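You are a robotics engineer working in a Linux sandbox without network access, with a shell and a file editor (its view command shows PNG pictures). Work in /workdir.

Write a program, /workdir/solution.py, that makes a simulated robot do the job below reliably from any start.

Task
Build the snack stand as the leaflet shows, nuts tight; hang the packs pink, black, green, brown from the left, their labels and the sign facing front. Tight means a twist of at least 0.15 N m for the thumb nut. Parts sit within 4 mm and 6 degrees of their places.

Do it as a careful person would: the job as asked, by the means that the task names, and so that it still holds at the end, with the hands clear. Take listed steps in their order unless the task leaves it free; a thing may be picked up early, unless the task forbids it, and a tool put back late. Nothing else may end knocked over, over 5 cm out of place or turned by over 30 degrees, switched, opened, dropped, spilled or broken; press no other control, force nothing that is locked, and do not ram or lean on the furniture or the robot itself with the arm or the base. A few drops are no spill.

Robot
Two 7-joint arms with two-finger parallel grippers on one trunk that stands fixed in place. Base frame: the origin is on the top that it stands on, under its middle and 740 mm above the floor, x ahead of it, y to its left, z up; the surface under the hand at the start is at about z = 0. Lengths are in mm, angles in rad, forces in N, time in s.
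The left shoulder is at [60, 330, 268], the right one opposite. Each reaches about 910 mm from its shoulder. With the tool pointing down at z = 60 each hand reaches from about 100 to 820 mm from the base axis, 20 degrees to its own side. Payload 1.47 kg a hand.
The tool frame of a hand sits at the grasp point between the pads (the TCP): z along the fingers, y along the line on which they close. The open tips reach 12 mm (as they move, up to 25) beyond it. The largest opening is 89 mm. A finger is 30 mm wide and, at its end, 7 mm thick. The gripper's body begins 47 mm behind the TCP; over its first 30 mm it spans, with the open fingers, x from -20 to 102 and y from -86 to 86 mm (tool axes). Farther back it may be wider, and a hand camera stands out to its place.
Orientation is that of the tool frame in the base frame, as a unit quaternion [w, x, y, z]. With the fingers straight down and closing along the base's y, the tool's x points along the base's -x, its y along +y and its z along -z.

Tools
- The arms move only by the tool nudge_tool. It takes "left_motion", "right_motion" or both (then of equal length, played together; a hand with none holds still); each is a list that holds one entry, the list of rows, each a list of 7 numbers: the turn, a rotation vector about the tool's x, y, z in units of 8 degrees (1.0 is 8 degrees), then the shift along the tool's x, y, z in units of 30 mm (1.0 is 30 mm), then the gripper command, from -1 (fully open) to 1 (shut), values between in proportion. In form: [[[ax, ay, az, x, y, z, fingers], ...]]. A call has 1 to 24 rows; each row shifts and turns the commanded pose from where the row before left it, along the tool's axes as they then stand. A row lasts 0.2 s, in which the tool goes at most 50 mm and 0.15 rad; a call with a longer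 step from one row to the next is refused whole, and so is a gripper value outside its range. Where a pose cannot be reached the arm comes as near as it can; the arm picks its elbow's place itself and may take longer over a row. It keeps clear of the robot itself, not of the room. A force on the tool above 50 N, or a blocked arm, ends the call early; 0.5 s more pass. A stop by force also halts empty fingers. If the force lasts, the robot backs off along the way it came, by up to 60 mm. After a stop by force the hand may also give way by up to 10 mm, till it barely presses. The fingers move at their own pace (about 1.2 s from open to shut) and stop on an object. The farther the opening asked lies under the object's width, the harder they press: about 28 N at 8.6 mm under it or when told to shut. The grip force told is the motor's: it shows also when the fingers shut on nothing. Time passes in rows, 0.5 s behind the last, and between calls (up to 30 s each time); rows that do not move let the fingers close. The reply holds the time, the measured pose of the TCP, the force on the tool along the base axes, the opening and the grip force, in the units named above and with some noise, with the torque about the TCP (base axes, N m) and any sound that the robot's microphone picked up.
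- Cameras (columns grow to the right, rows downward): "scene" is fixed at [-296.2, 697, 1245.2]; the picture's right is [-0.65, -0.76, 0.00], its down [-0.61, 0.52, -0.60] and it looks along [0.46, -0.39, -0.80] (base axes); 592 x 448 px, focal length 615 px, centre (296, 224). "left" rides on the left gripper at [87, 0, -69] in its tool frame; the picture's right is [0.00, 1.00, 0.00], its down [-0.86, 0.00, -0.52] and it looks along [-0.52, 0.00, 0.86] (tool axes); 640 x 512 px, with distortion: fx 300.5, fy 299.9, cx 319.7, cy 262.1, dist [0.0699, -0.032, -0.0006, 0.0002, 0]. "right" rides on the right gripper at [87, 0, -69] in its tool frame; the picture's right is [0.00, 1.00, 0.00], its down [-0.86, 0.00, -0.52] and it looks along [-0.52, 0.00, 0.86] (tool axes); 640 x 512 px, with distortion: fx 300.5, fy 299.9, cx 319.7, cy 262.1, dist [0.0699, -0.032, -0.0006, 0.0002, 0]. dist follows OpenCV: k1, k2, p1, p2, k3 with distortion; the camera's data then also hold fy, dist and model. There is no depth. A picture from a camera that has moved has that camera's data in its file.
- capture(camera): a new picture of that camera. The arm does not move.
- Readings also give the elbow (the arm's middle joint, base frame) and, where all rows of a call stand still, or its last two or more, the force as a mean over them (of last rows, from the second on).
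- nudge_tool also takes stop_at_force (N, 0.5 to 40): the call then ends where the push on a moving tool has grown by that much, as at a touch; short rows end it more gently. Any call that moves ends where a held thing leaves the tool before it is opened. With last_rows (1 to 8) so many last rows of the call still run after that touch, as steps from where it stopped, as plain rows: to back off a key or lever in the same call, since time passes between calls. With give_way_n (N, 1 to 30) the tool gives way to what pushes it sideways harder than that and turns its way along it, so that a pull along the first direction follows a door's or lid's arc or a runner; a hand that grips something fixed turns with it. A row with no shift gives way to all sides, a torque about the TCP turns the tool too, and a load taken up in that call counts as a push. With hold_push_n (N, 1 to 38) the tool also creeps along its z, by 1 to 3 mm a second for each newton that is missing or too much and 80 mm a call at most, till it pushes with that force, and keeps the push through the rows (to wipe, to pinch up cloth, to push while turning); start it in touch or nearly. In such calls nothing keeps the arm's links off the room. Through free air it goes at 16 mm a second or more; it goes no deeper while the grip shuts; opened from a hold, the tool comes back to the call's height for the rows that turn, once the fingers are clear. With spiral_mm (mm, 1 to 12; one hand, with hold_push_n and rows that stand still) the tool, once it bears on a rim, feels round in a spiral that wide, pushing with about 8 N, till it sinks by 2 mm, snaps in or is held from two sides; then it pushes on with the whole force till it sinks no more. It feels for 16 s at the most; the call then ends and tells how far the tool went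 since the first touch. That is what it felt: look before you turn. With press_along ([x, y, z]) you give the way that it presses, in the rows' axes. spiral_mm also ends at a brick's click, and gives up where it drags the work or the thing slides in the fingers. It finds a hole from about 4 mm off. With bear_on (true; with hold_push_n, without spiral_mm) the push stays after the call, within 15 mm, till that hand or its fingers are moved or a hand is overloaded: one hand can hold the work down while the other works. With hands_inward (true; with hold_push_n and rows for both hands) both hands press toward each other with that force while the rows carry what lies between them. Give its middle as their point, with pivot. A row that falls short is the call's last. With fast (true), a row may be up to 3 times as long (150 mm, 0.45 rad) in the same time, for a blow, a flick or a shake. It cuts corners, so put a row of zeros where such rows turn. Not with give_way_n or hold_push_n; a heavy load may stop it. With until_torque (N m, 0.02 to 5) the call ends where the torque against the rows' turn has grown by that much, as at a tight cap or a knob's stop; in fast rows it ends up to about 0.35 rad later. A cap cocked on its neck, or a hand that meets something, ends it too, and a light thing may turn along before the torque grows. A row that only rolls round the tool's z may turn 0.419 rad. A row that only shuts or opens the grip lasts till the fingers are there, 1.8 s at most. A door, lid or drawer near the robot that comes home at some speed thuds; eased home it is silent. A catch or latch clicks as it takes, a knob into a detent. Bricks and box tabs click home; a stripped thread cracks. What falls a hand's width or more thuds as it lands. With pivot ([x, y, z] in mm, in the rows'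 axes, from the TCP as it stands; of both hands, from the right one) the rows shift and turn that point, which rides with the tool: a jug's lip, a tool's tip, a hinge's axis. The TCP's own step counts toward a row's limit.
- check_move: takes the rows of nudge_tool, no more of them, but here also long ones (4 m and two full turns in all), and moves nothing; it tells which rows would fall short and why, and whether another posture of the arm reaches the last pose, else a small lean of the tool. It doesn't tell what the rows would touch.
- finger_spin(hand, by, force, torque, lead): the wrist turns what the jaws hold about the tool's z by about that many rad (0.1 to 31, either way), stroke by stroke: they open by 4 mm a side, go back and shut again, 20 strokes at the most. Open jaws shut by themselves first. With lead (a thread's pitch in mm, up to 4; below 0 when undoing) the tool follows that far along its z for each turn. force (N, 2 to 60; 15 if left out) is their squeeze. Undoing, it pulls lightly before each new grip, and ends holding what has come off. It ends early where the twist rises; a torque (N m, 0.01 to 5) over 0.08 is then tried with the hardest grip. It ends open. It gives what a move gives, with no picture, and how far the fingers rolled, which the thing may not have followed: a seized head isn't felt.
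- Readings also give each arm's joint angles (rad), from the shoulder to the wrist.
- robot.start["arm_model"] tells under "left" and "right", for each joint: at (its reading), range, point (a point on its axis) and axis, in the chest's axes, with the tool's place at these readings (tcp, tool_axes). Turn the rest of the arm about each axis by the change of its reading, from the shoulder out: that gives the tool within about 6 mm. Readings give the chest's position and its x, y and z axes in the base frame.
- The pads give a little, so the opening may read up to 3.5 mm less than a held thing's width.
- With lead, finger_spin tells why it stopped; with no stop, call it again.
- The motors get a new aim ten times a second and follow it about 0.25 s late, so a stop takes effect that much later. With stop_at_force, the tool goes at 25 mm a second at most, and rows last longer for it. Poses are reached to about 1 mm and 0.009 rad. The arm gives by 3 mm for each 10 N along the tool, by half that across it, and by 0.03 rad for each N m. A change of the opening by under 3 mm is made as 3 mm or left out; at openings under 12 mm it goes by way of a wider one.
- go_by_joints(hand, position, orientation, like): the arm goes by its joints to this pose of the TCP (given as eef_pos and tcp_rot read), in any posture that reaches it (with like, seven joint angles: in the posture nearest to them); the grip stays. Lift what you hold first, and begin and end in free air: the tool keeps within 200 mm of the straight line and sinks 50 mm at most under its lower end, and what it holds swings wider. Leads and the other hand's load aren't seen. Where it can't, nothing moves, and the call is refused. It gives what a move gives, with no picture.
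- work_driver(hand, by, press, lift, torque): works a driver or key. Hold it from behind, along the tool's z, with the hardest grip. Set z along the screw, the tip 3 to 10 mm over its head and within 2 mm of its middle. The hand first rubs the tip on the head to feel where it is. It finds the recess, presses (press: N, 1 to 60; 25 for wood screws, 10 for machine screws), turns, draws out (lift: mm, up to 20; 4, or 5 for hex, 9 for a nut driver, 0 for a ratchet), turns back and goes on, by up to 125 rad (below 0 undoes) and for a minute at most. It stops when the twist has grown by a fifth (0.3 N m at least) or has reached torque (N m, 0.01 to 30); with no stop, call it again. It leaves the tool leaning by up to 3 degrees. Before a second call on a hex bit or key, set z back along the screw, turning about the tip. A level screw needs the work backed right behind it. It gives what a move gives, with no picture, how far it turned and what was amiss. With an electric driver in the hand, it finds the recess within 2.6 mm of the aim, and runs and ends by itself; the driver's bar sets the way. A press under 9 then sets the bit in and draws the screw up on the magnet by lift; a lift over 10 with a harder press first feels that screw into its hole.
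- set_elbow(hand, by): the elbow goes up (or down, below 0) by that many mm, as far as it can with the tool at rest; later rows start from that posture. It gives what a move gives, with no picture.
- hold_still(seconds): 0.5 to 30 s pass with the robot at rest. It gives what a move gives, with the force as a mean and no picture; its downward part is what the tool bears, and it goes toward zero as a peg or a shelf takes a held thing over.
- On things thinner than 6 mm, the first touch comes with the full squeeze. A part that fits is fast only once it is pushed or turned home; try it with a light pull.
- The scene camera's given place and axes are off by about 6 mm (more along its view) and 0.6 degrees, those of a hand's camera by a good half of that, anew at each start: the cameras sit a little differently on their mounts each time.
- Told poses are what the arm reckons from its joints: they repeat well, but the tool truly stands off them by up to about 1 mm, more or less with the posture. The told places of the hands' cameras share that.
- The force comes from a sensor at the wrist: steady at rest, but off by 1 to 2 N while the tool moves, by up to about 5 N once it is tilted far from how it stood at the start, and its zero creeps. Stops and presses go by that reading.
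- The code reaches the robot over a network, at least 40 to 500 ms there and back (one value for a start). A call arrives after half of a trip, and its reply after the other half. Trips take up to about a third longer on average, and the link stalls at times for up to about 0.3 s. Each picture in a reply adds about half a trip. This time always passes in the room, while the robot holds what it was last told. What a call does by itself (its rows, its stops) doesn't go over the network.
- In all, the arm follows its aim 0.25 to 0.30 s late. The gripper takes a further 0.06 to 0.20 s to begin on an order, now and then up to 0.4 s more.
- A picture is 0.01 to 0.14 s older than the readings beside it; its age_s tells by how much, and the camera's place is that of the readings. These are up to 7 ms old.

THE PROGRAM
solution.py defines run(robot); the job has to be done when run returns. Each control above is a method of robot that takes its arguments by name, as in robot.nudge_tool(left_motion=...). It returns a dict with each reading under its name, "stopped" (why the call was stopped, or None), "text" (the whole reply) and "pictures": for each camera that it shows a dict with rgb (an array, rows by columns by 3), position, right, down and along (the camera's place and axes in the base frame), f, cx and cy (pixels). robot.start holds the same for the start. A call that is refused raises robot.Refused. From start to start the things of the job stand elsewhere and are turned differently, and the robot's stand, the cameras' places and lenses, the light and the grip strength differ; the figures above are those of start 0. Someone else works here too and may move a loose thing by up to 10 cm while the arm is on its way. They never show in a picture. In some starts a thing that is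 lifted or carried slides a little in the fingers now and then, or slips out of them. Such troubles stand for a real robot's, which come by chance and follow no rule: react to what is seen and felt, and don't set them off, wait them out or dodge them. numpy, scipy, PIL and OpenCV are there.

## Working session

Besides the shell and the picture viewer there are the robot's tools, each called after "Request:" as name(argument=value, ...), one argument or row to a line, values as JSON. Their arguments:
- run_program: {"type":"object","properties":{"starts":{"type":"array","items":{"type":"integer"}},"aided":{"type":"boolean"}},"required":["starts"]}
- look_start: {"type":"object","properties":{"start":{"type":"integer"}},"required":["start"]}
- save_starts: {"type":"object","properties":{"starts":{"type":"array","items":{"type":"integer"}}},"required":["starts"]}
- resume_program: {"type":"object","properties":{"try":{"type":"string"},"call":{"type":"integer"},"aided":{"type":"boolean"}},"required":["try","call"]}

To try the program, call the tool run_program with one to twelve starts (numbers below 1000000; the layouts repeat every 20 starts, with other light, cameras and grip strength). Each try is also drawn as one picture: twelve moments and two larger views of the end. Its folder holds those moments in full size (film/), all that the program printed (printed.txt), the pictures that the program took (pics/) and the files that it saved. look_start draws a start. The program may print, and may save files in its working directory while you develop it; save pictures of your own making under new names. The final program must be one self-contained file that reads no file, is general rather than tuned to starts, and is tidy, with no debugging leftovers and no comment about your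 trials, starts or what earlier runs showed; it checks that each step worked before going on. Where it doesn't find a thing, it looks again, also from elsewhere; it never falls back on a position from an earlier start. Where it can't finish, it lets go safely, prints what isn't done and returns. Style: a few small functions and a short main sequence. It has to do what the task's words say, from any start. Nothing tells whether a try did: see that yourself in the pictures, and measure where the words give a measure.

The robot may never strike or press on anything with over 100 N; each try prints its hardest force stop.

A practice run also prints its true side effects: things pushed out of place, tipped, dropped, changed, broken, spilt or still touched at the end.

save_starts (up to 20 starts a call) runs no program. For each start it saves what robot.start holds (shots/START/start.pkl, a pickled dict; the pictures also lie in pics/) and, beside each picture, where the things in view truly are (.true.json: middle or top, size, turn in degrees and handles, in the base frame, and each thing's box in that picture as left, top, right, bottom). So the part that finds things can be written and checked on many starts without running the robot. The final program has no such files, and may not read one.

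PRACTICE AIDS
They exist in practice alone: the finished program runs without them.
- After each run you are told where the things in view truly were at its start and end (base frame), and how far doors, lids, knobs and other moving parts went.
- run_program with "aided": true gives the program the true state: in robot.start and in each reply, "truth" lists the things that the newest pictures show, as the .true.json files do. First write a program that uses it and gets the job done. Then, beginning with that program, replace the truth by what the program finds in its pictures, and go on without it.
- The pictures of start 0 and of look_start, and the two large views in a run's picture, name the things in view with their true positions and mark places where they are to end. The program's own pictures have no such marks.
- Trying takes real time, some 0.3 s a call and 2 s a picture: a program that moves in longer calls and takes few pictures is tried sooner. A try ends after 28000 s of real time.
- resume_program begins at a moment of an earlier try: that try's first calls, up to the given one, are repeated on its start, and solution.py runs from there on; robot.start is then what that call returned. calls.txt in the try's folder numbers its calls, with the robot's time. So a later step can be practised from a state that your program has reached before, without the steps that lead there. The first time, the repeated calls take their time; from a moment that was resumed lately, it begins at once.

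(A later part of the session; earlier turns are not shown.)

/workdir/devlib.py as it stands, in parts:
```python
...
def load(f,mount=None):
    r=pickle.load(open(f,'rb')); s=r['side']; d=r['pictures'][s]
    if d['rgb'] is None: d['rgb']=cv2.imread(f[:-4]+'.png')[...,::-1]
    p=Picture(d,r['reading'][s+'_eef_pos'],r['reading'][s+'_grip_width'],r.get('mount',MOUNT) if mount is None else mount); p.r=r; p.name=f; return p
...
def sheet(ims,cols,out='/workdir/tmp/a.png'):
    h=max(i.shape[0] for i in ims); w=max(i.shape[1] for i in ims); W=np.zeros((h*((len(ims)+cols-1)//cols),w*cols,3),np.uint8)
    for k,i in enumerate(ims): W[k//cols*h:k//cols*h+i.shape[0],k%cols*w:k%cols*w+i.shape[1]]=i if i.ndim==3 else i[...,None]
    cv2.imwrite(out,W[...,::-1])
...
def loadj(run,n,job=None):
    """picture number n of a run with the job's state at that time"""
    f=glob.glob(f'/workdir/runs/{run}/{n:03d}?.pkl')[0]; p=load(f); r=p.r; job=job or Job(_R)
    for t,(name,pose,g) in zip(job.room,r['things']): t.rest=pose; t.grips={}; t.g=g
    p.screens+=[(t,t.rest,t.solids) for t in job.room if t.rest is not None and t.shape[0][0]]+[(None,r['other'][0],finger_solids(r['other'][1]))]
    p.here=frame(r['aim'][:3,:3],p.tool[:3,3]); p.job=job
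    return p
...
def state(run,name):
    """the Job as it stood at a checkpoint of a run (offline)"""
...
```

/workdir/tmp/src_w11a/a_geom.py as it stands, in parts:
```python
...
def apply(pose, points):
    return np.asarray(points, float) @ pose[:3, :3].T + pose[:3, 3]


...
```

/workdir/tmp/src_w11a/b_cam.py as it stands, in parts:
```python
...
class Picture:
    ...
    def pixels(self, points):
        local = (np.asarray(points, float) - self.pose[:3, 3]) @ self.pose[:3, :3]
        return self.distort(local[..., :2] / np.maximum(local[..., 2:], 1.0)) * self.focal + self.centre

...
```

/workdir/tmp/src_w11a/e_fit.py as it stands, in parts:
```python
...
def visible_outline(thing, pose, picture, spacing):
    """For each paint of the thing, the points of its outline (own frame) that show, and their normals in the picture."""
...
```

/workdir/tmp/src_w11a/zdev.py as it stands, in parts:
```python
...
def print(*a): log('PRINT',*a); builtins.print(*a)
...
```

```bash
cd /workdir; cat lg; awk '/-- step 15/{f=1} f' runs/036_start205/log.txt | head -100 | cut -c1-210
```

```text
#!/bin/bash
# lg run [from-pattern] [lines] : compact log view
f=$(ls -d /workdir/runs/$1* | tail -1)/log.txt
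if [ -n "$2" ]; then sed -n "/$2/,\$p" $f; else cat $f; fi | head -${3:-400} | sed -E 's/\[ +/[/g; s/ +\]/]/g; s/ +/ /g; s/ M\[-?0\.[0-9]* -?0\.[0-9]* -?0\.[0-9]*\] \[/ [/; s/the force on the tool changed by as much.*/F/; s/\{.stop_at_force.: ([0-9.]+)\}/saf\1/' | cut -c1-${W:-190}
-- step 15 set_sign
  #512 l go_by t1214.9 p[335.1 -45.9 385.9] y-172.5 z[-0.522 -0.038] w14.3/0 F[ 0.1 -0.9 -0.4] M[ 0.12  0.04 -0.08] [0.6 0.3 0.2 1.2 0.4 2.  1. ]   
  #513 l go_by t1215.9 p[376.7  -2.4 399.3] y-168.8 z[-0.468 -0.053] w14.3/0 F[ 0.1 -0.5 -0.4] M[ 0.08  0.02 -0.05] [0.4 0.3 0.2 1.2 0.3 2.  0.9]   
  #514 l go_by t1217.0 p[340.6  48.4 412.8] y-166.8 z[-0.439 -0.056] w14.3/0 F[ 0.6 -1.  -0.1] M[ 0.13  0.09 -0.08] [0.4 0.  0.2 1.5 0.3 2.  0.9]   
  #515 l go_by t1217.9 p[309.7  40.4 449.1] y-165.5 z[-0.419 -0.061] w14.3/0 F[ 0.1 -0.9  0. ] M[ 0.13  0.   -0.06] [ 0.4 -0.   0.2  1.4  0.3  2.   1. ]   
  #516 l go_by t1219.0 p[310.4  79.4 432.1] y-150.1 z[-0.252 -0.054] w14.3/0 F[ 0.1 -0.8 -0.2] M[ 0.12  0.02 -0.05] [ 0.2 -0.2  0.4  1.7  0.3  1.9  1.1]   
  #517 l go_by t1220.2 p[239.2 230.3 554.3] y-129.9 z[-0.066 -0.033] w14.3/0 F[ 0.5 -0.6 -0.1] M[ 0.08  0.06 -0.01] [ 0.2 -0.5  0.1  1.5  0.1  2.2  1.2]   
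  #518 l go_by t1222.1 p[160.7 329.7 599.8] y-120.2 z[-0.001  0.002] w14.3/0 F[ 0.8 -0.8 -0.3] M[0.11 0.12 0.  ] [-0.  -0.6  0.   1.3  0.   2.4  1. ]   
  #519 r go_by t1224.5 p[ 159.9 -330.3  599.7] y120.0 z[ 0.003 -0.002] w13.9/0 F[-0.7  0.7 -0.4] M[-0.1  -0.14  0.  ] [ 0.8 -0.7 -0.1  1.3 -0.2  2.5  1.6]   
  #520 l nudge1 t1226.1 p[160.7 329.7 599.8] y-120.2 z[-0.001  0.002] w14.3/0 F[ 0.9 -0.7 -0.2] M[0.09 0.11 0.01]    
  #521 l go_by t1228.3 p[276.1 296.2 570.8] y-110.5 z[0.003 0.007] w14.3/0 F[ 0.8 -0.7  0.2] M[ 0.1   0.12 -0.01] [ 0.1 -0.5  0.   1.4 -0.   2.2  1.4]   
  #522 l go_by t1229.3 p[259.2 273.2 551.7] y-109.5 z[0.008 0.003] w14.3/0 F[ 0.6 -0.7  0. ] M[ 0.1   0.08 -0.01] [ 0.1 -0.6  0.1  1.5  0.   2.2  1.4]   
  #523 l go_by t1232.0 p[412.5  44.6 267. ] y-85.5 z[0.031 0.001] w14.3/0 F[ 0.6 -0.7  0. ] M[0.09 0.07 0.01] [ 0.6 -0.1  0.1  2.  -0.   1.2  2.3]   
  #524 l go_by t1233.2 p[412.4  44.4 146.7] y-85.4 z[0.025 0.004] w14.3/0 F[ 0.7 -0.8  0. ] M[0.11 0.09 0.01] [ 0.6  0.   0.1  2.2 -0.   0.8  2.4]   
  #525 r nudge1 t1234.0 p[ 160.1 -330.   599.7] y120.0 z[ 0.002 -0.004] w13.9/0 F[-1.   0.3 -0.2] M[-0.04 -0.16  0.  ]    
  #526 r go_by t1236.8 p[ 427.2 -146.   146.4] y94.8 z[0.031 0.004] w13.9/0 F[-1.1  0.3 -0.2] M[-0.05 -0.16 -0.01] [ 0.5 -0.1 -0.   2.4 -0.   0.8  2. ]   
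  #527 picture 527l
    * sign check [422.5 -47.6   5. ] y4.7 z[-0.044 -0.002] 0.8 [-0.113  3.099  0.021 -0.072 -0.917  0.068]
  #528 picture 528r
    * sign check [422.2 -49.8   5. ] y4.7 z[-0.04  -0.002] 0.8 [-0.463 -2.134  0.008  0.018  0.246 -0.034]
  #529 l nudge5 t1238.8 p[410.6  46.6 126.3] y-85.4 z[0.045 0.005] w14.3/0 F[ 0.6 -0.8  0. ] M[0.12 0.08 0.01]  {'stop_at_force': 6}  
  #529 r nudge5 t1238.8 p[ 425.5 -145.2  126.2] y94.8 z[0.041 0.   ] w13.9/0 F[-1.1  0.2 -0.2] M[-0.05 -0.18  0.01]  {'stop_at_force': 6}  
  #530 l nudge9 t1241.2 p[410.6  47.2 102.1] y-85.4 z[0.045 0.005] w14.3/0 F[ 0.5 -0.7  0. ] M[0.1  0.07 0.01]  {'stop_at_force': 6}  
  #530 r nudge9 t1241.2 p[ 426.3 -145.3  101.2] y94.8 z[0.041 0.   ] w13.9/0 F[-0.8  0.3  0. ] M[-0.05 -0.14  0.  ]  {'stop_at_force': 6}  
  #531 l nudge1 t1242.5 p[410.5  47.2 102.1] y-85.4 z[0.045 0.005] w3.7/22 F[ 0.1 -0.9  0.3] M[ 0.1   0.06 -0.03]    
  #531 r nudge1 t1242.5 p[ 426.2 -145.4  101. ] y94.6 z[0.04  0.002] w3.7/22 F[-0.3  0.  -0.2] M[ 0.04 -0.17 -0.06]    
  #532 l nudge8 t1244.7 p[411.1  47.1 133.7] y-85.4 z[0.044 0.003] w3.7/22 F[-0.2  1.  -0.1] M[ 0.09  0.11 -0.03]    
  #532 r nudge8 t1244.7 p[ 426.4 -145.5  133.1] y94.6 z[ 0.04  -0.001] w3.7/23 F[-0.2 -1.5 -0.7] M[-0.09 -0.2  -0.11]    
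  #533 l nudge9 t1247.1 p[411.3  48.  312.4] y-85.5 z[0.044 0.003] w3.7/23 F[-0.3  1.4 -0.2] M[ 0.03  0.14 -0.09]    
  #533 r nudge9 t1247.1 p[ 426.2 -145.3  311.2] y94.5 z[0.04  0.002] w3.7/22 F[ 0.2 -2.  -0.9] M[-0.05 -0.19 -0.1 ]    
  #534 l nudge1 t1248.0 p[411.3  47.6 316.7] y-85.5 z[0.045 0.002] w3.7/22 F[-0.6  0.7 -0.1] M[ 0.05  0.11 -0.08]    
  #534 r nudge1 t1248.0 p[ 426.5 -145.7  316.1] y94.5 z[0.041 0.   ] w3.7/22 F[ 0.2 -1.4 -1. ] M[-0.04 -0.21 -0.12]    
  #535 l nudge7 t1250.0 p[303.  120.2 316.8] y-88.6 z[-0.004 -0.004] w3.7/23 F[-0.3  1.3  0.4] M[ 0.01  0.11 -0.07]    
  #535 r nudge7 t1250.0 p[307.4 -73.6 316.3] y91.3 z[-0.008 -0.003] w3.7/22 F[-0.1 -2.1 -1.6] M[-0.1  -0.2  -0.08]    
  #536 picture 536l
    * sign in hand [303.4  25.5 220.4] y1.3 z[0.019 0.002] 0.84 [ 0.409  0.067 -0.043  0.8   -0.015  0.209]
    * rail check [249.9  23.5 177.6] y1.4 z[-0.007  0.001] 0.84 [-2.025  0.976 -0.147 -0.011 -0.668 -0.092]
  #537 picture 537r
    * sign in hand [303.9  23.9 222.7] y1.3 z[ 0.012 -0.025] 0.51 [-0.108  0.198 -0.505 -0.165 -1.491  0.158]
    * sign slid? [304.2  40.1 228.9] y1.3 z[ 0.005 -0.023] 0.69 0.83 [-16.508   0.117  -6.938   0.232  -1.393   0.122]
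    * rail check [249.8  22.4 177.7] y1.5 z[-0.009  0.001] 0.78 [-0.083 -1.131  0.031 -0.01  -0.129  0.115]
    * rims [266.325 185.01  207.691] [ 273.255 -152.678  207.691] 337.76
  #538 l nudge2 t1252.2 p[268.1 119.  314.2] y-88.6 z[ 0.013 -0.027] w3.7/22 F[0.2 0.7 0. ] M[ 0.09  0.14 -0.04]    
  #538 r nudge2 t1252.2 p[272.5 -74.6 318.5] y91.3 z[ 0.013 -0.027] w3.7/22 F[-0.3 -1.  -0.8] M[-0.11 -0.19 -0.03]    
  #539 l nudge17 t1255.1 p[268.5 119.1 306.2] y-88.7 z[ 0.017 -0.025] w3.7/23 F[ 0.4 -0.2  0.4] M[ 0.25  0.1  -0.04]  {'stop_at_force': 3.5} stopped in row 11 (right hand): the force on the tool changed by as m
  #539 r nudge17 t1255.1 p[272.7 -74.4 310.2] y91.3 z[ 0.013 -0.027] w3.7/23 F[-0.5 -0.6  0. ] M[-0.03 -0.15 -0.02]  {'stop_at_force': 3.5} stopped in row 11 (right hand): the force on the tool changed by as mu
    * enter 7.17
  #540 l nudge1 t1255.9 p[269.  118.6 308.9] y-88.7 z[ 0.014 -0.025] w3.7/22 F[-0.3  1.1 -0.5] M[ 0.17  0.07 -0.11]    
  #540 r nudge1 t1255.9 p[272.9 -74.8 313. ] y91.1 z[ 0.013 -0.027] w3.7/22 F[-0.1 -2.1 -0.3] M[-0.02 -0.17 -0.03]    
  #541 l nudge1 t1256.7 p[268.2 118.8 308.6] y-88.7 z[ 0.014 -0.028] w3.7/22 F[ 0.4  1.9 -0.4] M[ 0.15  0.11 -0.04]    
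  #541 r nudge1 t1256.7 p[272.4 -74.6 312.9] y91.3 z[ 0.012 -0.028] w3.7/23 F[-0.8 -2.3 -0.4] M[-0.09 -0.19 -0.01]    
  #542 l nudge13 t1258.7 p[268.1 119.1 305.9] y-88.7 z[ 0.017 -0.022] w3.7/23 F[ 0.3 -0.2  0.4] M[ 0.3   0.08 -0.06]  {'stop_at_force': 3.5} stopped in row 7 (left hand): the force on the tool changed by as muc
  #542 r nudge13 t1258.7 p[272.  -74.4 309.2] y91.1 z[ 0.014 -0.022] w3.7/22 F[-0.4 -0.5  0.2] M[-0.06 -0.13  0.01]  {'stop_at_force': 3.5} stopped in row 7 (left hand): the force on the tool changed by as much
    * enter 6.87
  #543 l nudge1 t1259.6 p[267.3 118.6 308.7] y-88.6 z[ 0.014 -0.025] w3.7/23 F[ 0.8  0.  -0.7] M[ 0.23  0.11 -0.01]    
  #543 r nudge1 t1259.6 p[272.2 -74.7 312.7] y91.3 z[ 0.007 -0.027] w3.7/23 F[-1.1 -0.9  0. ] M[ 0.01 -0.18  0.05]    
  #544 l nudge1 t1260.4 p[268.8 118.9 308.4] y-88.7 z[ 0.014 -0.025] w3.7/22 F[ 0.4  0.9 -0.8] M[ 0.19  0.09 -0.04]    
  #544 r nudge1 t1260.4 p[273.1 -74.9 312.3] y91.1 z[ 0.007 -0.027] w3.7/22 F[-0.7 -1.7 -0.1] M[-0.02 -0.18  0.02]    
  #545 l nudge12 t1262.3 p[269.6 118.8 306. ] y-88.7 z[ 0.014 -0.022] w3.7/22 F[0.  1.  0.8] M[ 0.29  0.1  -0.06]  {'stop_at_force': 3.5} stopped in row 6 (left hand): the force on the tool changed by as much a
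  #545 r nudge12 t1262.3 p[273.7 -74.8 309.1] y91.1 z[ 0.009 -0.023] w3.7/23 F[-0.4 -1.   0.5] M[ 0.09 -0.16 -0.01]  {'stop_at_force': 3.5} stopped in row 6 (left hand): the force on the tool changed by as much
    * enter 6.98
  #546 l nudge1 t1263.1 p[268.8 118.5 307.3] y-88.7 z[ 0.014 -0.025] w3.7/22 F[ 0.1  1.2 -1.4] M[ 0.23  0.1  -0.08]    
  #546 r nudge1 t1263.1 p[273.4 -75.1 311.2] y91.1 z[ 0.007 -0.024] w3.7/23 F[-0.2 -2.2  0.3] M[ 0.06 -0.14  0.  ]    
  #547 l nudge1 t1264.0 p[267.5 118.6 308.1] y-88.7 z[ 0.014 -0.025] w3.7/23 F[ 0.2  1.9 -1.5] M[ 0.22  0.05 -0.02]    
  #547 r nudge1 t1264.0 p[271.7 -75.1 311.7] y91.1 z[ 0.007 -0.024] w3.7/22 F[-1.  -2.7  0.6] M[ 0.05 -0.17  0.05]    
  #548 l nudge12 t1265.8 p[267.6 119.1 305.7] y-88.7 z[ 0.014 -0.022] w3.7/22 F[0.4 0.  1. ] M[ 0.35  0.09 -0.04]  {'stop_at_force': 3.5} stopped in row 6 (left hand): the force on the tool changed by as much a
  #548 r nudge12 t1265.8 p[272.  -74.8 309.1] y91.1 z[ 0.009 -0.023] w3.7/22 F[-0.7 -1.6  0.9] M[ 0.09 -0.18  0.01]  {'stop_at_force': 3.5} stopped in row 6 (left hand): the force on the tool changed by as much
    * enter 6.67
  #549 l nudge1 t1266.7 p[267.  118.3 308. ] y-88.7 z[ 0.013 -0.024] w3.7/23 F[ 0.5  1.9 -1.2] M[ 0.17  0.12 -0.05]    
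  #549 r nudge1 t1266.7 p[271.2 -75.3 311.4] y91.1 z[ 0.007 -0.024] w3.7/23 F[-0.6 -2.3  0.5] M[ 0.03 -0.17  0.02]    
  #550 l nudge1 t1267.5 p[269.2 119.  308.2] y-88.7 z[ 0.014 -0.025] w3.7/23 F[ 0.4  1.1 -1.7] M[ 0.28  0.08 -0.03]    
  #550 r nudge1 t1267.5 p[273.7 -74.5 311.8] y91.1 z[ 0.007 -0.024] w3.7/23 F[-0.9 -1.9  0.9] M[ 0.05 -0.18  0.03]    
  #551 l nudge12 t1269.4 p[270.  118.8 305.5] y-88.7 z[ 0.014 -0.02 ] w3.7/23 F[ 0.2 -0.1  0.1] M[ 0.37  0.08 -0.05]  {'stop_at_force': 3.5} stopped in row 7 (right hand): the force on the tool changed by as mu
  #551 r nudge12 t1269.4 p[274.2 -74.7 308.2] y91.1 z[ 0.01  -0.021] w3.7/22 F[-0.6 -0.2  0.2] M[-0.05 -0.17  0.01]  {'stop_at_force': 3.5} stopped in row 7 (right hand): the force on the tool changed by as muc
    * enter 6.48
  #552 l nudge1 t1270.2 p[269.3 118.7 307.8] y-88.7 z[ 0.014 -0.025] w3.7/22 F[ 0.3  1.5 -1.1] M[ 0.19  0.08 -0.05]    
  #552 r nudge1 t1270.2 p[273.7 -75.1 311.6] y91.1 z[ 0.013 -0.027] w3.7/23 F[-0.7 -2.3  0.5] M[ 0.09 -0.15  0.01]    
  #553 l nudge1 t1271.0 p[266.3 118.4 307.8] y-88.6 z[ 0.016 -0.024] w3.7/22 F[ 0.6  2.  -1.3] M[ 0.19  0.11 -0.03]    
  #553 r nudge1 t1271.0 p[270.9 -75.2 311.4] y91.3 z[ 0.016 -0.024] w3.7/22 F[-0.8 -2.7  0.4] M[ 0.07 -0.15  0.03]    
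  #554 l nudge12 t1273.0 p[266.5 118.4 305.7] y-88.7 z[ 0.014 -0.025] w3.7/22 F[1.  0.7 0.5] M[0.49 0.07 0.01]  {'stop_at_force': 3.5} stopped in row 7 (left hand): the force on the tool changed by as much as w
  #554 r nudge12 t1273.0 p[271.  -75.2 307.8] y91.3 z[ 0.014 -0.02 ] w3.7/22 F[-0.9 -1.8  1.3] M[ 0.06 -0.16 -0.02]  {'stop_at_force': 3.5} stopped in row 7 (left hand): the force on the tool changed by as much
    * enter 6.66
  #555 l nudge1 t1273.8 p[266.7 118.1 307.7] y-88.9 z[ 0.012 -0.028] w3.7/22 F[-0.1  1.5 -1.5] M[ 0.31  0.1  -0.05]    
  #555 r nudge1 t1273.8 p[271.  -75.5 310.6] y91.1 z[ 0.007 -0.024] w3.7/22 F[-0.3 -2.2  0.7] M[-0.02 -0.19 -0.05]    
  #556 l nudge1 t1274.7 p[270.4 118.9 308.4] y-88.9 z[ 0.012 -0.028] w3.7/22 F[-0.3  1.4 -1.9] M[ 0.29  0.04 -0.06]    
  #556 r nudge1 t1274.7 p[274.4 -75.  311.1] y91.1 z[ 0.007 -0.024] w3.7/22 F[-0.5 -2.1  0.9] M[ 0.03 -0.2  -0.04]    
  #557 l nudge12 t1276.6 p[270.9 118.4 305.3] y-88.9 z[ 0.013 -0.027] w3.7/22 F[ 0.1 -0.6  0.1] M[ 0.45  0.05 -0.01]  {'stop_at_force': 3.5} stopped in row 7 (left hand): the force on the tool changed by as muc
  #557 r nudge12 t1276.6 p[275.  -75.4 307.2] y91.2 z[ 0.009 -0.02 ] w3.7/22 F[-0.6 -0.3  0.3] M[-0.05 -0.15 -0.01]  {'stop_at_force': 3.5} stopped in row 7 (left hand): the force on the tool changed by as much
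    * enter 6.28
  #558 l nudge1 t1277.4 p[270.4 118.7 307.4] y-88.9 z[ 0.013 -0.032] w3.7/23 F[ 0.3  1.1 -1.7] M[ 0.22  0.08 -0.04]    
  #558 r nudge1 t1277.4 p[274.3 -75.1 310.3] y91.1 z[ 0.013 -0.024] w3.7/22 F[-0.4 -1.4  0.6] M[ 0.03 -0.14 -0.04]    
  #559 l nudge1 t1278.2 p[265.7 118.4 308.1] y-88.6 z[ 0.014 -0.028] w3.7/22 F[ 0.7  1.1 -1.9] M[0.29 0.05 0.06]    
  #559 r nudge1 t1278.2 p[270.5 -75.2 310.4] y91.3 z[ 0.014 -0.022] w3.7/22 F[-1.2 -1.7  1.1] M[ 0.08 -0.12  0.03]    
  #560 l nudge12 t1279.9 p[266.  118.7 305.4] y-88.9 z[ 0.013 -0.027] w3.7/22 F[ 0.2 -0.5 -0.5] M[ 0.34  0.08 -0.03]  {'stop_at_force': 3.5} stopped in row 5 (left hand): the force on the tool changed by as muc
  #560 r nudge12 t1279.9 p[270.5 -75.1 307.7] y91.3 z[ 0.009 -0.023] w3.7/22 F[-0.9 -0.5  0.1] M[-0.02 -0.2  -0.02]  {'stop_at_force': 3.5} stopped in row 5 (left hand): the force on the tool changed by as much
    * enter 6.36
  #561 l nudge1 t1280.7 p[266.5 117.8 308.3] y-88.9 z[ 0.013 -0.03 ] w3.7/23 F[-0.1  1.1 -0.5] M[ 0.23  0.09 -0.06]    
  #561 r nudge1 t1280.7 p[270.4 -75.6 311.1] y91.1 z[ 0.01  -0.024] w3.7/22 F[-0.3 -1.7 -0.3] M[-0.11 -0.17 -0.04]    
  #562 l nudge1 t1281.5 p[270.6 118.3 308.1] y-88.7 z[ 0.013 -0.03 ] w3.7/22 F[ 0.6  0.7 -0.5] M[0.24 0.06 0.01]    
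  #562 r nudge1 t1281.5 p[275.1 -75.4 310.8] y91.3 z[ 0.007 -0.024] w3.7/23 F[-1.2 -1.4 -0.2] M[-0.1  -0.19  0.04]    
```

```bash
cd /workdir && awk '/-- step 15/{f=1} f' runs/036_start205/log.txt | grep -E "\*|PRINT|picture" | grep -v "enter" | cut -c1-190 | head -90; cat src/e_fit.py
```

```text
  #527 picture 527l
    * sign check [422.5 -47.6   5. ] y4.7 z[-0.044 -0.002] 0.8 [-0.113  3.099  0.021 -0.072 -0.917  0.068]
  #528 picture 528r
    * sign check [422.2 -49.8   5. ] y4.7 z[-0.04  -0.002] 0.8 [-0.463 -2.134  0.008  0.018  0.246 -0.034]
  #536 picture 536l
    * sign in hand [303.4  25.5 220.4] y1.3 z[0.019 0.002] 0.84 [ 0.409  0.067 -0.043  0.8   -0.015  0.209]
    * rail check [249.9  23.5 177.6] y1.4 z[-0.007  0.001] 0.84 [-2.025  0.976 -0.147 -0.011 -0.668 -0.092]
  #537 picture 537r
    * sign in hand [303.9  23.9 222.7] y1.3 z[ 0.012 -0.025] 0.51 [-0.108  0.198 -0.505 -0.165 -1.491  0.158]
    * sign slid? [304.2  40.1 228.9] y1.3 z[ 0.005 -0.023] 0.69 0.83 [-16.508   0.117  -6.938   0.232  -1.393   0.122]
    * rail check [249.8  22.4 177.7] y1.5 z[-0.009  0.001] 0.78 [-0.083 -1.131  0.031 -0.01  -0.129  0.115]
    * rims [266.325 185.01  207.691] [ 273.255 -152.678  207.691] 337.76
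PRINT sign: the sign doesn't go in
  #568 picture 568l
    * sign in hand [303.   25.4 218. ] y1.3 z[-0.007 -0.004] 0.85 [1.001 0.05  0.215 0.147 0.32  0.158]
    * rail check [250.4  23.3 177.5] y1.4 z[-0.009  0.001] 0.82 [ 0.591  0.892 -0.156 -0.009  0.041 -0.105]
  #569 picture 569r
    * sign in hand [303.8  39.2 225.9] y1.4 z[-0.021 -0.024] 0.83 [-0.679 -0.043 -0.505 -0.092  0.022  0.192]
    * rail check [250.4  22.3 177.6] y1.5 z[-0.011  0.001] 0.77 [-0.039 -0.969  0.026 -0.011 -0.121  0.119]
    * rims [266.764 184.797 207.87 ] [ 273.974 -151.918  207.87 ] 336.79
    * re-based [ 2.98  -0.786  0.104  0.179 -0.431  0.114]
PRINT sign: the sign doesn't go in
  #600 picture 600l
    * sign in hand [304.2  24.5 217.3] y1.5 z[-0.011 -0.009] 0.86 [ 1.188  0.039  0.298 -0.021  0.611  0.018]
    * rail check [250.3  23.2 177.4] y1.4 z[-0.008  0.002] 0.81 [-0.021  0.854 -0.129 -0.005  0.157 -0.104]
  #601 picture 601r
    * sign in hand [304.7  36.6 225.9] y1.6 z[-0.024 -0.018] 0.84 [-0.262  0.01  -0.387 -0.209  0.44  -0.14 ]
    * rail check [250.5  22.1 177.4] y1.5 z[-0.009  0.002] 0.77 [ 0.114 -1.122 -0.029 -0.006 -0.077  0.099]
    * rims [266.68  184.693 207.774] [ 274.287 -150.425  207.774] 335.2
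    * re-based [-3.05   1.813  0.16  -0.182  0.011  0.074]
PRINT sign: the sign doesn't go in
  #631 picture 631l
    * sign in hand [423.3 -46.2 253.8] y4.5 z[-0.04  -0.029] 0.81 [ 0.6    0.018  0.235 -0.127  1.51   0.219]
  #632 picture 632r
    * sign in hand [423.  -35.9 260.9] y4.4 z[-0.053 -0.017] 0.85 [ 0.021  0.004  0.291  0.197 -0.35   0.36 ]
  #646 picture 646l
  #648 picture 648l
  #650 picture 650l
  #658 picture 658r
  #660 picture 660r
  #662 picture 662r
    * base spot 2 [228.1  22.2  -0. ] y1.7 z[0. 0.] 0.85
    * parts board spot 2 [411.4 324.8   0. ] y0.1 z[0. 0.] 0.81
    * sign spot 0 [0. 0. 0.] y0.0 z[0. 0.] 0.0
    * sign spot 1 [423.1 -41.    5. ] y5.2 z[-0.078 -0.007] 0.67
    * leaflet spot 8 [460.  431.1   8.3] y-2.4 z[ 0.506 -0.013] 0.96
  #669 picture 669l
    * sign check [422.6 -53.3   5. ] y5.3 z[-0.074 -0.007] 0.8 [-1.918  0.241  0.152  0.041  0.303  0.174]
  #670 picture 670r
    * sign check [423.4 -50.1   5. ] y5.2 z[-0.088 -0.007] 0.8 [ 1.09   3.167 -0.035 -0.078 -0.794 -0.05 ]
  #678 picture 678l
    * sign in hand [301.   23.6 219.9] y1.5 z[0.008 0.01 ] 0.84 [ 0.455 -0.025  0.021  1.025 -0.454  0.044]
    * rail check [249.9  23.2 177.4] y1.4 z[-0.01   0.002] 0.82 [-0.563  1.125 -0.006 -0.005 -0.041 -0.098]
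  #679 picture 679r
    * sign in hand [302.8  38.9 230.2] y1.4 z[-0.018 -0.102] 0.69 [-2.685  0.129 -0.682 -0.144 -5.987  0.041]
    * sign slid? [302.7  37.8 222.3] y1.5 z[-0.018  0.007] 0.81 0.83 [-11.696  -0.011  -3.659  -0.299   0.267  -0.066]
    * rail check [249.5  22.3 177.5] y1.5 z[-0.011  0.002] 0.8 [-0.386 -0.922  0.127 -0.012 -0.063  0.114]
    * rims [266.164 184.688 207.589] [ 271.956 -154.162  207.589] 338.9
PRINT sign: the sign doesn't go in
  #710 picture 710l
    * sign in hand [304.5  24.9 217.4] y1.5 z[-0.013 -0.013] 0.85 [ 0.649  0.033  0.123 -0.158  0.829  0.05 ]
    * rail check [250.5  23.3 177.3] y1.4 z[-0.011  0.002] 0.83 [ 1.019  1.008 -0.195 -0.011  0.026 -0.106]
  #711 picture 711r
    * sign in hand [305.6  39.2 226.6] y1.6 z[-0.038 -0.106] 0.75 [-1.313 -0.153 -0.614  0.021  0.199 -0.098]
    * rail check [250.3  22.6 177.2] y1.5 z[-0.011  0.002] 0.77 [-0.188 -0.709 -0.077  0.001  0.005  0.111]
    * rims [266.751 184.806 207.738] [ 272.812 -152.978  207.738] 337.84
    * re-based [-1.849  2.71   0.102 -0.01   0.192 -0.006]
    * re-based [ 2.413 -2.12   0.145  0.267 -0.338  0.126]
PRINT sign: the sign doesn't go in
  #742 picture 742l
    * sign in hand [301.8  30.4 214.5] y1.8 z[-0.008 -0.052] 0.73 [ 1.387 -0.187 -0.565  0.058  3.128 -0.226]
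    * rail check [250.2  23.4 177.2] y1.4 z[-0.011  0.002] 0.81 [-0.088  0.844 -0.053 -0.    -0.008 -0.113]
  #743 picture 743r
    * sign in hand [303.7  39.2 224.1] y1.8 z[-0.032 -0.081] 0.78 [-1.849  0.019 -0.995 -0.408  0.746 -0.252]
    * rail check [250.7  22.7 177.1] y1.5 z[-0.012  0.002] 0.79 [ 0.42  -0.702 -0.132  0.011 -0.101  0.108]
    * rims [266.478 184.933 207.464] [ 272.989 -146.75   207.464] 331.75
PRINT sign: the sign doesn't go in
    try: _persist(job,step,part,*a)
PRINT Stopped: the sign could not be fitted. Not done: set_sign (sign)
  #772 picture 772l
    * sign in hand [423.7 -49.  215.6] y5.3 z[-0.086 -0.019] 0.68 [ 1.048  0.01  -0.51   0.071  0.697 -0.057]
    * sign slid? [423.6 -45.2 205.6] y5.2 z[-0.075  0.027] 0.79 0.83 [10.039  0.768 13.167  0.943 -1.89  -0.044]
  #773 picture 773r
    * sign in hand [425.  -40.4 218.5] y5.3 z[-0.111 -0.019] 0.81 [-1.75   0.019 -1.267 -0.06   1.088 -0.082]


# ---------------------------------------------------------------- finding things in pictures

PAINTS = {  # the tint that falls at its outline; its ranges of red / green, blue / green and brightness (the table: 1)
    "red": ((2, -4, 2), (2.3, 30), (0.5, 2.2), (0.15, 1.2)),
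    "pink": ((2.5, -5, 2.5), (1.9, 3.3), (1.05, 1.6), (0.35, 1.1)),
    "green": ((-2, 4, -3), (0.2, 0.7), (0.1, 0.6), (0.25, 1.0)),
    "brown": ((0, -1.5, -2.5), (1.35, 1.85), (0.45, 0.75), (0.25, 0.56)),
    "black": ((-1.5, -1.5, -1.5), (0.85, 1.3), (0.72, 1.2), (0.0, 0.33)),
    "dark": ((-1.5, -1.5, -1.5), (0.85, 1.25), (0.75, 1.2), (0.0, 0.6)),
    "teak": ((4, -1, -3), (1.33, 1.7), (0.52, 0.82), (0.5, 1.2)),
    "pine": ((3, 0, -3), (1.12, 1.32), (0.55, 0.85), (0.6, 1.8)),
    "orange": ((3, -1, -4), (1.45, 2.0), (0.1, 0.52), (0.45, 1.4)),
    "white": ((0, 0, 3), (0.9, 1.1), (0.88, 1.1), (1.28, 3.0)),
    "light": ((1, 1, 1),),
    "any": (None,),
}


def mask_of(picture, paint):
    """Two layers: the pixels of that paint, and those that the fingers and the fitted parts leave free."""
    if paint not in picture.masks:
        smooth = cv2.GaussianBlur(picture.even, (0, 0), 0.8) + 0.01
        values = (smooth[..., 0] / smooth[..., 1], smooth[..., 2] / smooth[..., 1], smooth.mean(2))
        mask = np.all([(low < value) & (value < high) for value, (low, high) in zip(values, PAINTS[paint][1:])], 0)
        free = cv2.copyMakeBorder(np.ones(np.subtract(mask.shape, 2), np.uint8), 1, 1, 1, 1, cv2.BORDER_CONSTANT)
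        covers = [apply(picture.tool, solid.corners) for solid in finger_solids(picture.opening)[1:]]
        covers += [apply(pose, solid.corners) for thing, pose, solids in picture.screens if thing and thing.fitted
                   for solid in solids if apply(inv(picture.pose) @ pose, solid.corners)[:, 2].min() > 50]
        for corners in covers:
            hull = cv2.convexHull(picture.pixels(corners).round().astype(np.int32))
            cv2.fillConvexPoly(free, hull, 0)
            cv2.polylines(free, [hull], True, 0, 5)
        picture.masks[paint] = np.dstack([mask * free, free]).astype(np.float32)
    return picture.masks[paint]


TABLE = np.dstack(np.meshgrid(np.arange(60.0, 680, 2), np.arange(-700.0, 700, 2), indexing="ij"))


def blobs(pictures, paint, heights, lengths, share=0.52):
    """Poses on the table, y along the length, where that share of the pictures has a patch of the paint at such a height.

    Small things may touch each other, so their overlong patches give several poses."""
    plan, small = np.zeros(TABLE.shape[:2], np.uint8), lengths[0] < 40
    for height in heights:
        points = np.dstack([TABLE, np.full(TABLE.shape[:2], height)])
        votes = sum((sample(mask_of(picture, paint), picture.pixels(points)) for picture in pictures), 0 * TABLE)
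        plan |= votes[..., 0] > np.maximum(share * votes[..., 1], 0.8)
    plan, found = cv2.morphologyEx(plan, cv2.MORPH_CLOSE, np.ones((3, 3) if small else (9, 9))), []
    for contour in cv2.findContours(plan, cv2.RETR_EXTERNAL, cv2.CHAIN_APPROX_NONE)[0]:
        (x, y), size, angle = cv2.minAreaRect(TABLE[contour[:, 0, 1], contour[:, 0, 0]].astype(np.float32))
        if lengths[0] < max(size) < lengths[1] * (2.5 if small else 1):
            middle, more = flat((x, y, 0), (angle + 90 * (size[0] > size[1]) + 90) % 180 - 90), int(max(size) / lengths[1])
            found += [middle @ shift(y=k * (max(size) / 2 - 12) / max(more, 1)) for k in range(-more, more + 1)]
    return found


def visible_outline(thing, pose, picture, spacing):
    """For each paint of the thing, the points of its outline (own frame) that show, and their normals in the picture."""
    eye = apply(inv(pose), picture.pose[:3, 3])
    spacing *= max(min(norm(solid.corners - eye).min() for solid in thing.solids), 80) / picture.focal[0]
    for paint, solids in (entry for entry in thing.shape if entry[0]):
        points, outward = (np.vstack(column) for column in zip(*(solid.outline(eye, spacing) for solid in solids)))
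        beside, far = points + outward * norm(points - eye)[:, None] / picture.focal[0], norm(points - eye)
        world, pixels = apply(pose, beside), picture.pixels(apply(pose, points))
        rays = unit(world - picture.pose[:3, 3])
        shows = (rays @ picture.pose[:3, 2] > 0.58) & (np.abs(pixels - (320, 256)) < (312, 248)).all(1)
        for solid in thing.solids:
            shows &= solid.entry(eye, beside) > (1e6 if solid in solids else 1 - 2.5 / far)
        for owner, place, screens in picture.screens if shows.any() else ():
            back = inv(place)
            start = apply(back, picture.pose[:3, 3])
            for solid in () if owner and owner.name == thing.name else screens:
                way = place[:3, :3] @ (solid.middle - start)
                if (rays @ way).max() ** 2 > way @ way - solid.radius ** 2:
                    shows &= solid.entry(start, apply(back, world)) > 1 - 2 / far
        if shows.any():
            yield paint, points[shows], unit(picture.pixels(world[shows]) - pixels[shows])


def fit(thing, prior, pictures, slack, about=np.eye(4), reaches=(6, 4, 2.5, 2), spacing=3.0):
    """The pose near the prior whose outline matches the pictures, and the share of the outline that is then found.

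    slack tells how far the prior may be off (mm, degrees), along and about the axes of a frame on the thing."""
    def changed(six):
        return prior @ about @ twist(six) @ inv(about)

    change, score = np.zeros(7), 0.0
    firmness = np.diag(1 / np.r_[slack, 0.3] ** 2)
    for reach in reaches:
        pose, slopes, gaps, weights = changed(change), [], [], []
        nearby = [changed(change + 0.05 * step) for step in np.eye(7)[:6]]
        for picture in pictures:
            for paint, points, normals in visible_outline(thing, pose, picture, spacing):
                pixels = picture.pixels(apply(pose, points))
                offsets, steps = find_edges(picture.even, pixels, normals, reach, PAINTS[paint][0])
                moved = picture.pixels([apply(other, points) for other in nearby])
                slopes.append(np.c_[((moved - pixels) * normals).sum(2).T / 0.05, np.ones(len(points))])
                gaps.append(offsets + slopes[-1][:, :6] @ change[:6])
                weights.append(np.clip((steps - 0.15) / 0.6, 0, 1))
        if sum(map(len, gaps)) < 8:
            return prior, 0.0
        slopes, gaps, weights = np.vstack(slopes), np.concatenate(gaps), np.concatenate(weights)
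        for scale in np.array([1, 0.6, 0.4, 0.3, 0.3]) * reach:
            trust = weights / (1 + ((gaps - slopes @ change) / scale) ** 2) ** 2
            change = np.linalg.solve((slopes.T * trust) @ slopes + firmness, slopes.T @ (trust * gaps))
        score = (weights * np.exp(-0.5 * (gaps - slopes @ change) ** 2)).sum() / (len(gaps) + 8)
    return changed(change), score


def best_fit(thing, guesses, pictures, slack, about=np.eye(4)):
    """The best of the fits that begin at the guesses."""
    rough = [fit(thing, guess, pictures, slack, about, (10, 6, 3), 6.0) for guess in guesses]
    fine = [fit(thing, pose, pictures, slack, about) for pose, _ in sorted(rough, key=lambda found: -found[1])[:4]]
    return max(fine + [(np.eye(4), 0.0)], key=lambda found: found[1])
```

```bash
cd /workdir && cat > tmp/t1.py <<'EOF'
from devlib import *
ims=[]
for n in (527,528,536,537):
    p=loadj('036_start205',n); job=p.job; s=job.sign
    im=p.rgb.copy()
    for t in (s,job.rail):
        for paint,pts,nn in visible_outline(t,t.rest,p,4):
            if len(pts):
                for u,v in p.pixels(apply(t.rest,pts)): cv2.circle(im,(int(u),int(v)),1,(0,255,255),-1)
    ims.append(im[::-1,::-1])
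sheet(ims,2)
EOF
./py tmp/t1.py
```

```text
(no output)
```

View /workdir/tmp/a.png

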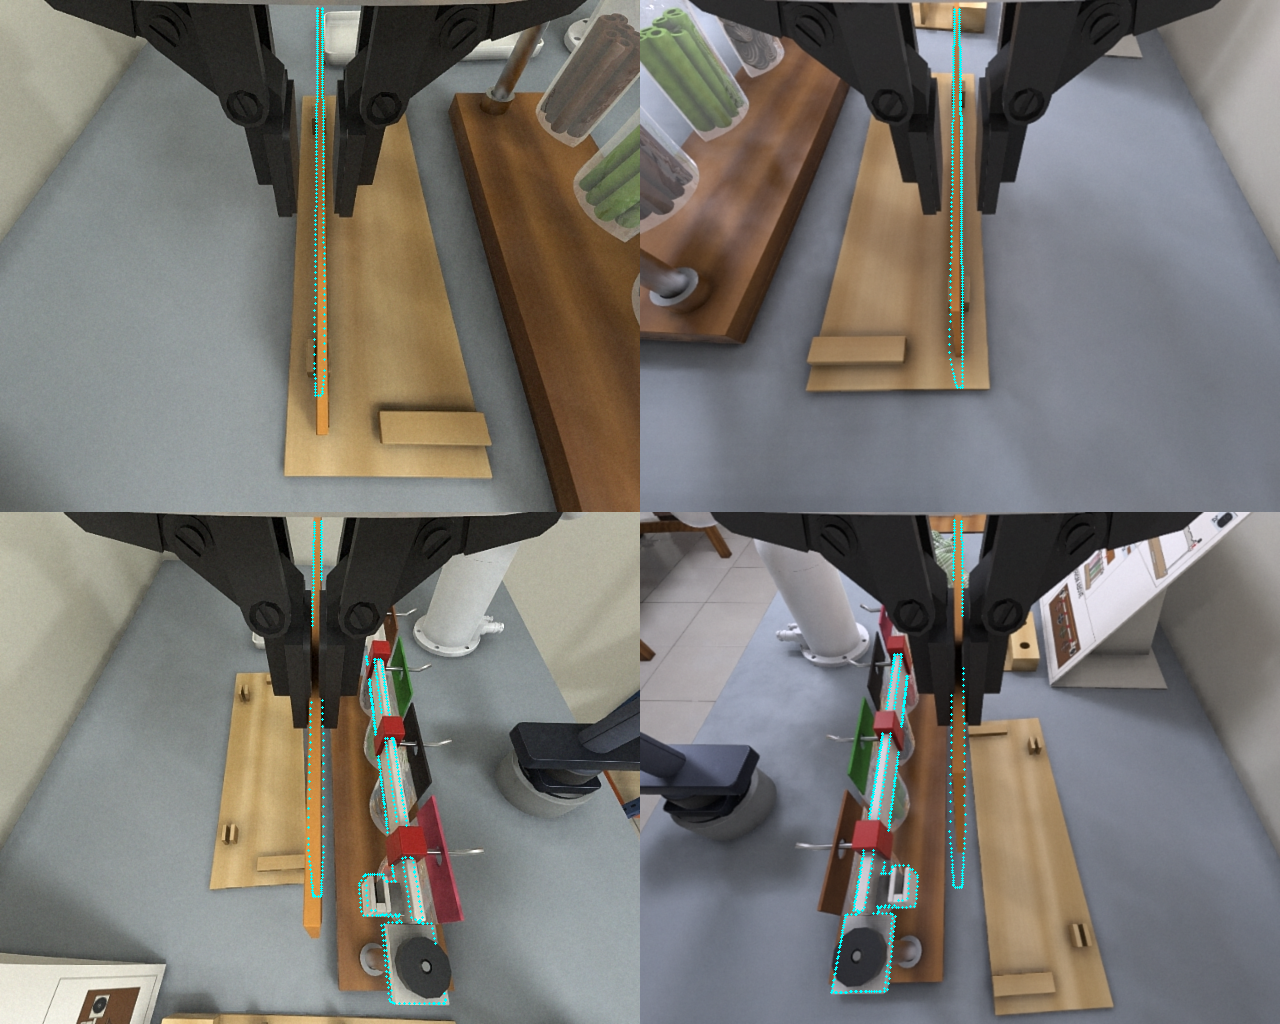

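```bash
cd /workdir && for r in runs/03[346]_*; do echo -n "$r "; grep -E "sign spot" $r/log.txt | head -3 | sed -E 's/ +/ /g; s/\* sign spot//; s/z\[.*\]//' | tr '\n' '|'; python3 - $r <<'EOF'
import sys,json
st=int(sys.argv[1].split('start')[1])%20
for c in ('scene','left','right'):
    t=[t for t in json.load(open(f'/workdir/shots/{st}/pics/000_{c}.true.json'))['things'] if 'sign' in t['name']]
    if t: print(' TRUE',t[0]['centre'][:2]); break
else: print()
EOF
done
```

```text
runs/033_start160   1 [452.1 -35.9 5. ] y-4.9  0.84| TRUE [450.0, -36.0]
runs/033_start161   1 [432.5 -30.3 5. ] y4.3  0.76|  1 [432.5 -30.1 5. ] y4.1  0.75|  0 [0. 0. 0.] y0.0  0.0| TRUE [431.0, -30.0]
runs/033_start162   1 [ 473.2 -189.7 5. ] y-4.5  0.76|  1 [ 473.3 -189.3 4.9] y-4.5  0.77|  0 [0. 0. 0.] y0.0  0.0| TRUE [472.0, -188.0]
runs/033_start166   1 [420.3 -27.4 4.9] y0.0  0.71|  1 [420.6 -27.1 5. ] y0.1  0.69|  1 [421. -26.8 5. ] y0.2  0.75| TRUE [420.0, -28.0]
runs/033_start167   1 [432.9 -21. 5. ] y0.5  0.75|  1 [432.8 -21. 5. ] y0.5  0.74| TRUE [432.0, -21.0]
runs/033_start168   1 [ 424.3 -115.4 5. ] y0.1  0.68| TRUE [423.0, -114.0]
runs/033_start169   1 [431.3 -3.8 5. ] y1.7  0.74|  1 [431.4 -2.9 5. ] y1.6  0.73|  1 [430.9 -3.5 5. ] y1.7  0.76| TRUE [429.0, -5.0]
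runs/033_start170   1 [424.1 0.5 5. ] y-0.1  0.77|  1 [424.5 0.3 5. ] y-0.1  0.77|  1 [424.1 0.7 5. ] y-0.1  0.76| TRUE [423.0, 0.0]
runs/033_start171   1 [414.4 -90.7 5. ] y0.8  0.62|  1 [413. -75.7 5. ] y0.8  0.67|  0 [0. 0. 0.] y0.0  0.0| TRUE [411.0, -80.0]
runs/033_start173   1 [446.4 -13.1 5. ] y0.0  0.75|  1 [446.5 -13.3 5. ] y0.2  0.75| TRUE [445.0, -13.0]
runs/033_start174   1 [432.5 -33.7 5. ] y-1.9  0.73|  1 [432.1 -33.4 5. ] y-2.0  0.74| TRUE [431.0, -33.0]
runs/033_start177   1 [489.5 -60.4 5. ] y-1.2  0.76| TRUE [488.0, -58.0]
runs/034_start181   1 [431.6 -29.5 5. ] y4.2  0.72|  1 [431.9 -29.3 5. ] y4.2  0.73| TRUE [431.0, -30.0]
runs/034_start183   1 [486.6 -31.9 5. ] y1.4  0.76|  1 [486.6 -32.2 5. ] y1.4  0.75| TRUE [485.0, -33.0]
runs/034_start184   1 [485.8 -83.3 5. ] y-0.4  0.69|  1 [486.4 -83.4 5. ] y-0.3  0.71|  1 [486.4 -83.8 5. ] y-0.2  0.78| TRUE [485.0, -83.0]
runs/034_start185   1 [421.9 -50. 5. ] y4.7  0.58|  1 [421.1 -39.1 5. ] y4.6  0.6| TRUE [419.0, -30.0]
runs/034_start189   1 [429.8 -4.6 5. ] y1.6  0.76| TRUE [429.0, -5.0]
runs/034_start190   1 [424.3 0.8 5. ] y-0.3  0.71| TRUE [423.0, 0.0]
runs/034_start193   1 [446.7 -12.1 5. ] y0.0  0.81| TRUE [445.0, -13.0]
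runs/034_start194   1 [432.8 -32.2 5. ] y-1.9  0.71| TRUE [431.0, -33.0]
runs/034_start195   1 [437.3 7.4 5. ] y-1.4  0.76| TRUE [436.0, 8.0]
runs/034_start196   1 [494.7 -89.8 5. ] y0.7  0.66| TRUE [493.0, -88.0]
runs/034_start198   1 [ 426.8 -113.1 5. ] y-1.8  0.75| TRUE [426.0, -114.0]
runs/034_start199   1 [490.5 42.8 5. ] y-0.0  0.69| TRUE [489.0, 44.0]
runs/036_start200   1 [450.8 -36.1 5. ] y-4.9  0.84| TRUE [450.0, -36.0]
runs/036_start201   1 [431.5 -29.1 5. ] y4.1  0.75| TRUE [431.0, -30.0]
runs/036_start204   1 [485.6 -82.9 5. ] y-0.5  0.68| TRUE [485.0, -83.0]
runs/036_start205   0 [0. 0. 0.] y0.0  0.0|  1 [422.9 -50.7 5. ] y4.6  0.59|  0 [0. 0. 0.] y0.0  0.0| TRUE [419.0, -30.0]
runs/036_start207   1 [433.1 -20.6 5. ] y0.5  0.74| TRUE [432.0, -21.0]
runs/036_start209   1 [430.8 -4.3 5. ] y1.7  0.74|  1 [430.7 -3.6 5. ] y1.7  0.73| TRUE [429.0, -5.0]
runs/036_start210   1 [424.1 0.1 5. ] y-0.1  0.72| TRUE [423.0, 0.0]
runs/036_start212   1 [492.9 -7.9 5. ] y-2.0  0.73| TRUE [491.0, -8.0]
runs/036_start213   1 [446.1 -12.2 5. ] y0.1  0.8| TRUE [445.0, -13.0]
runs/036_start214   1 [432.5 -32.3 5. ] y-1.9  0.75|  1 [432.7 -32.1 5. ] y-1.9  0.76|  1 [432.7 -31.7 5. ] y-1.8  0.77| TRUE [431.0, -33.0]
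runs/036_start217   1 [489.7 -59.7 5. ] y-1.0  0.78| TRUE [488.0, -58.0]
runs/036_start219   1 [491. 44.2 5. ] y-0.0  0.8| TRUE [489.0, 44.0]
```

```bash
cd /workdir && cat > tmp/t1.py <<'EOF'
from devlib import *
ims=[]
fs=sorted(glob.glob('/workdir/runs/036_start205/0[0-4]??.pkl'))[:8]; print(fs)
s=state('036_start205','s0')
for f in fs:
    if load(f).opening<50: continue
    p=load(f,getattr(s,'left' if f[-5]=='l' else 'right').mount)
    im=p.rgb.copy(); t=s.sign
    for paint,pts,nn in visible_outline(t,t.rest,p,4):
        for u,v in p.pixels(apply(t.rest,pts)): cv2.circle(im,(int(u),int(v)),1,(0,255,255),-1)
    ims.append(im[::-1,::-1])
sheet(ims,3)
EOF
./py tmp/t1.py
```

```text
['/workdir/runs/036_start205/003l.pkl', '/workdir/runs/036_start205/005l.pkl', '/workdir/runs/036_start205/007l.pkl', '/workdir/runs/036_start205/009l.pkl', '/workdir/runs/036_start205/014r.pkl', '/workdir/runs/036_start205/016r.pkl', '/workdir/runs/036_start205/018r.pkl', '/workdir/runs/036_start205/020r.pkl']
```

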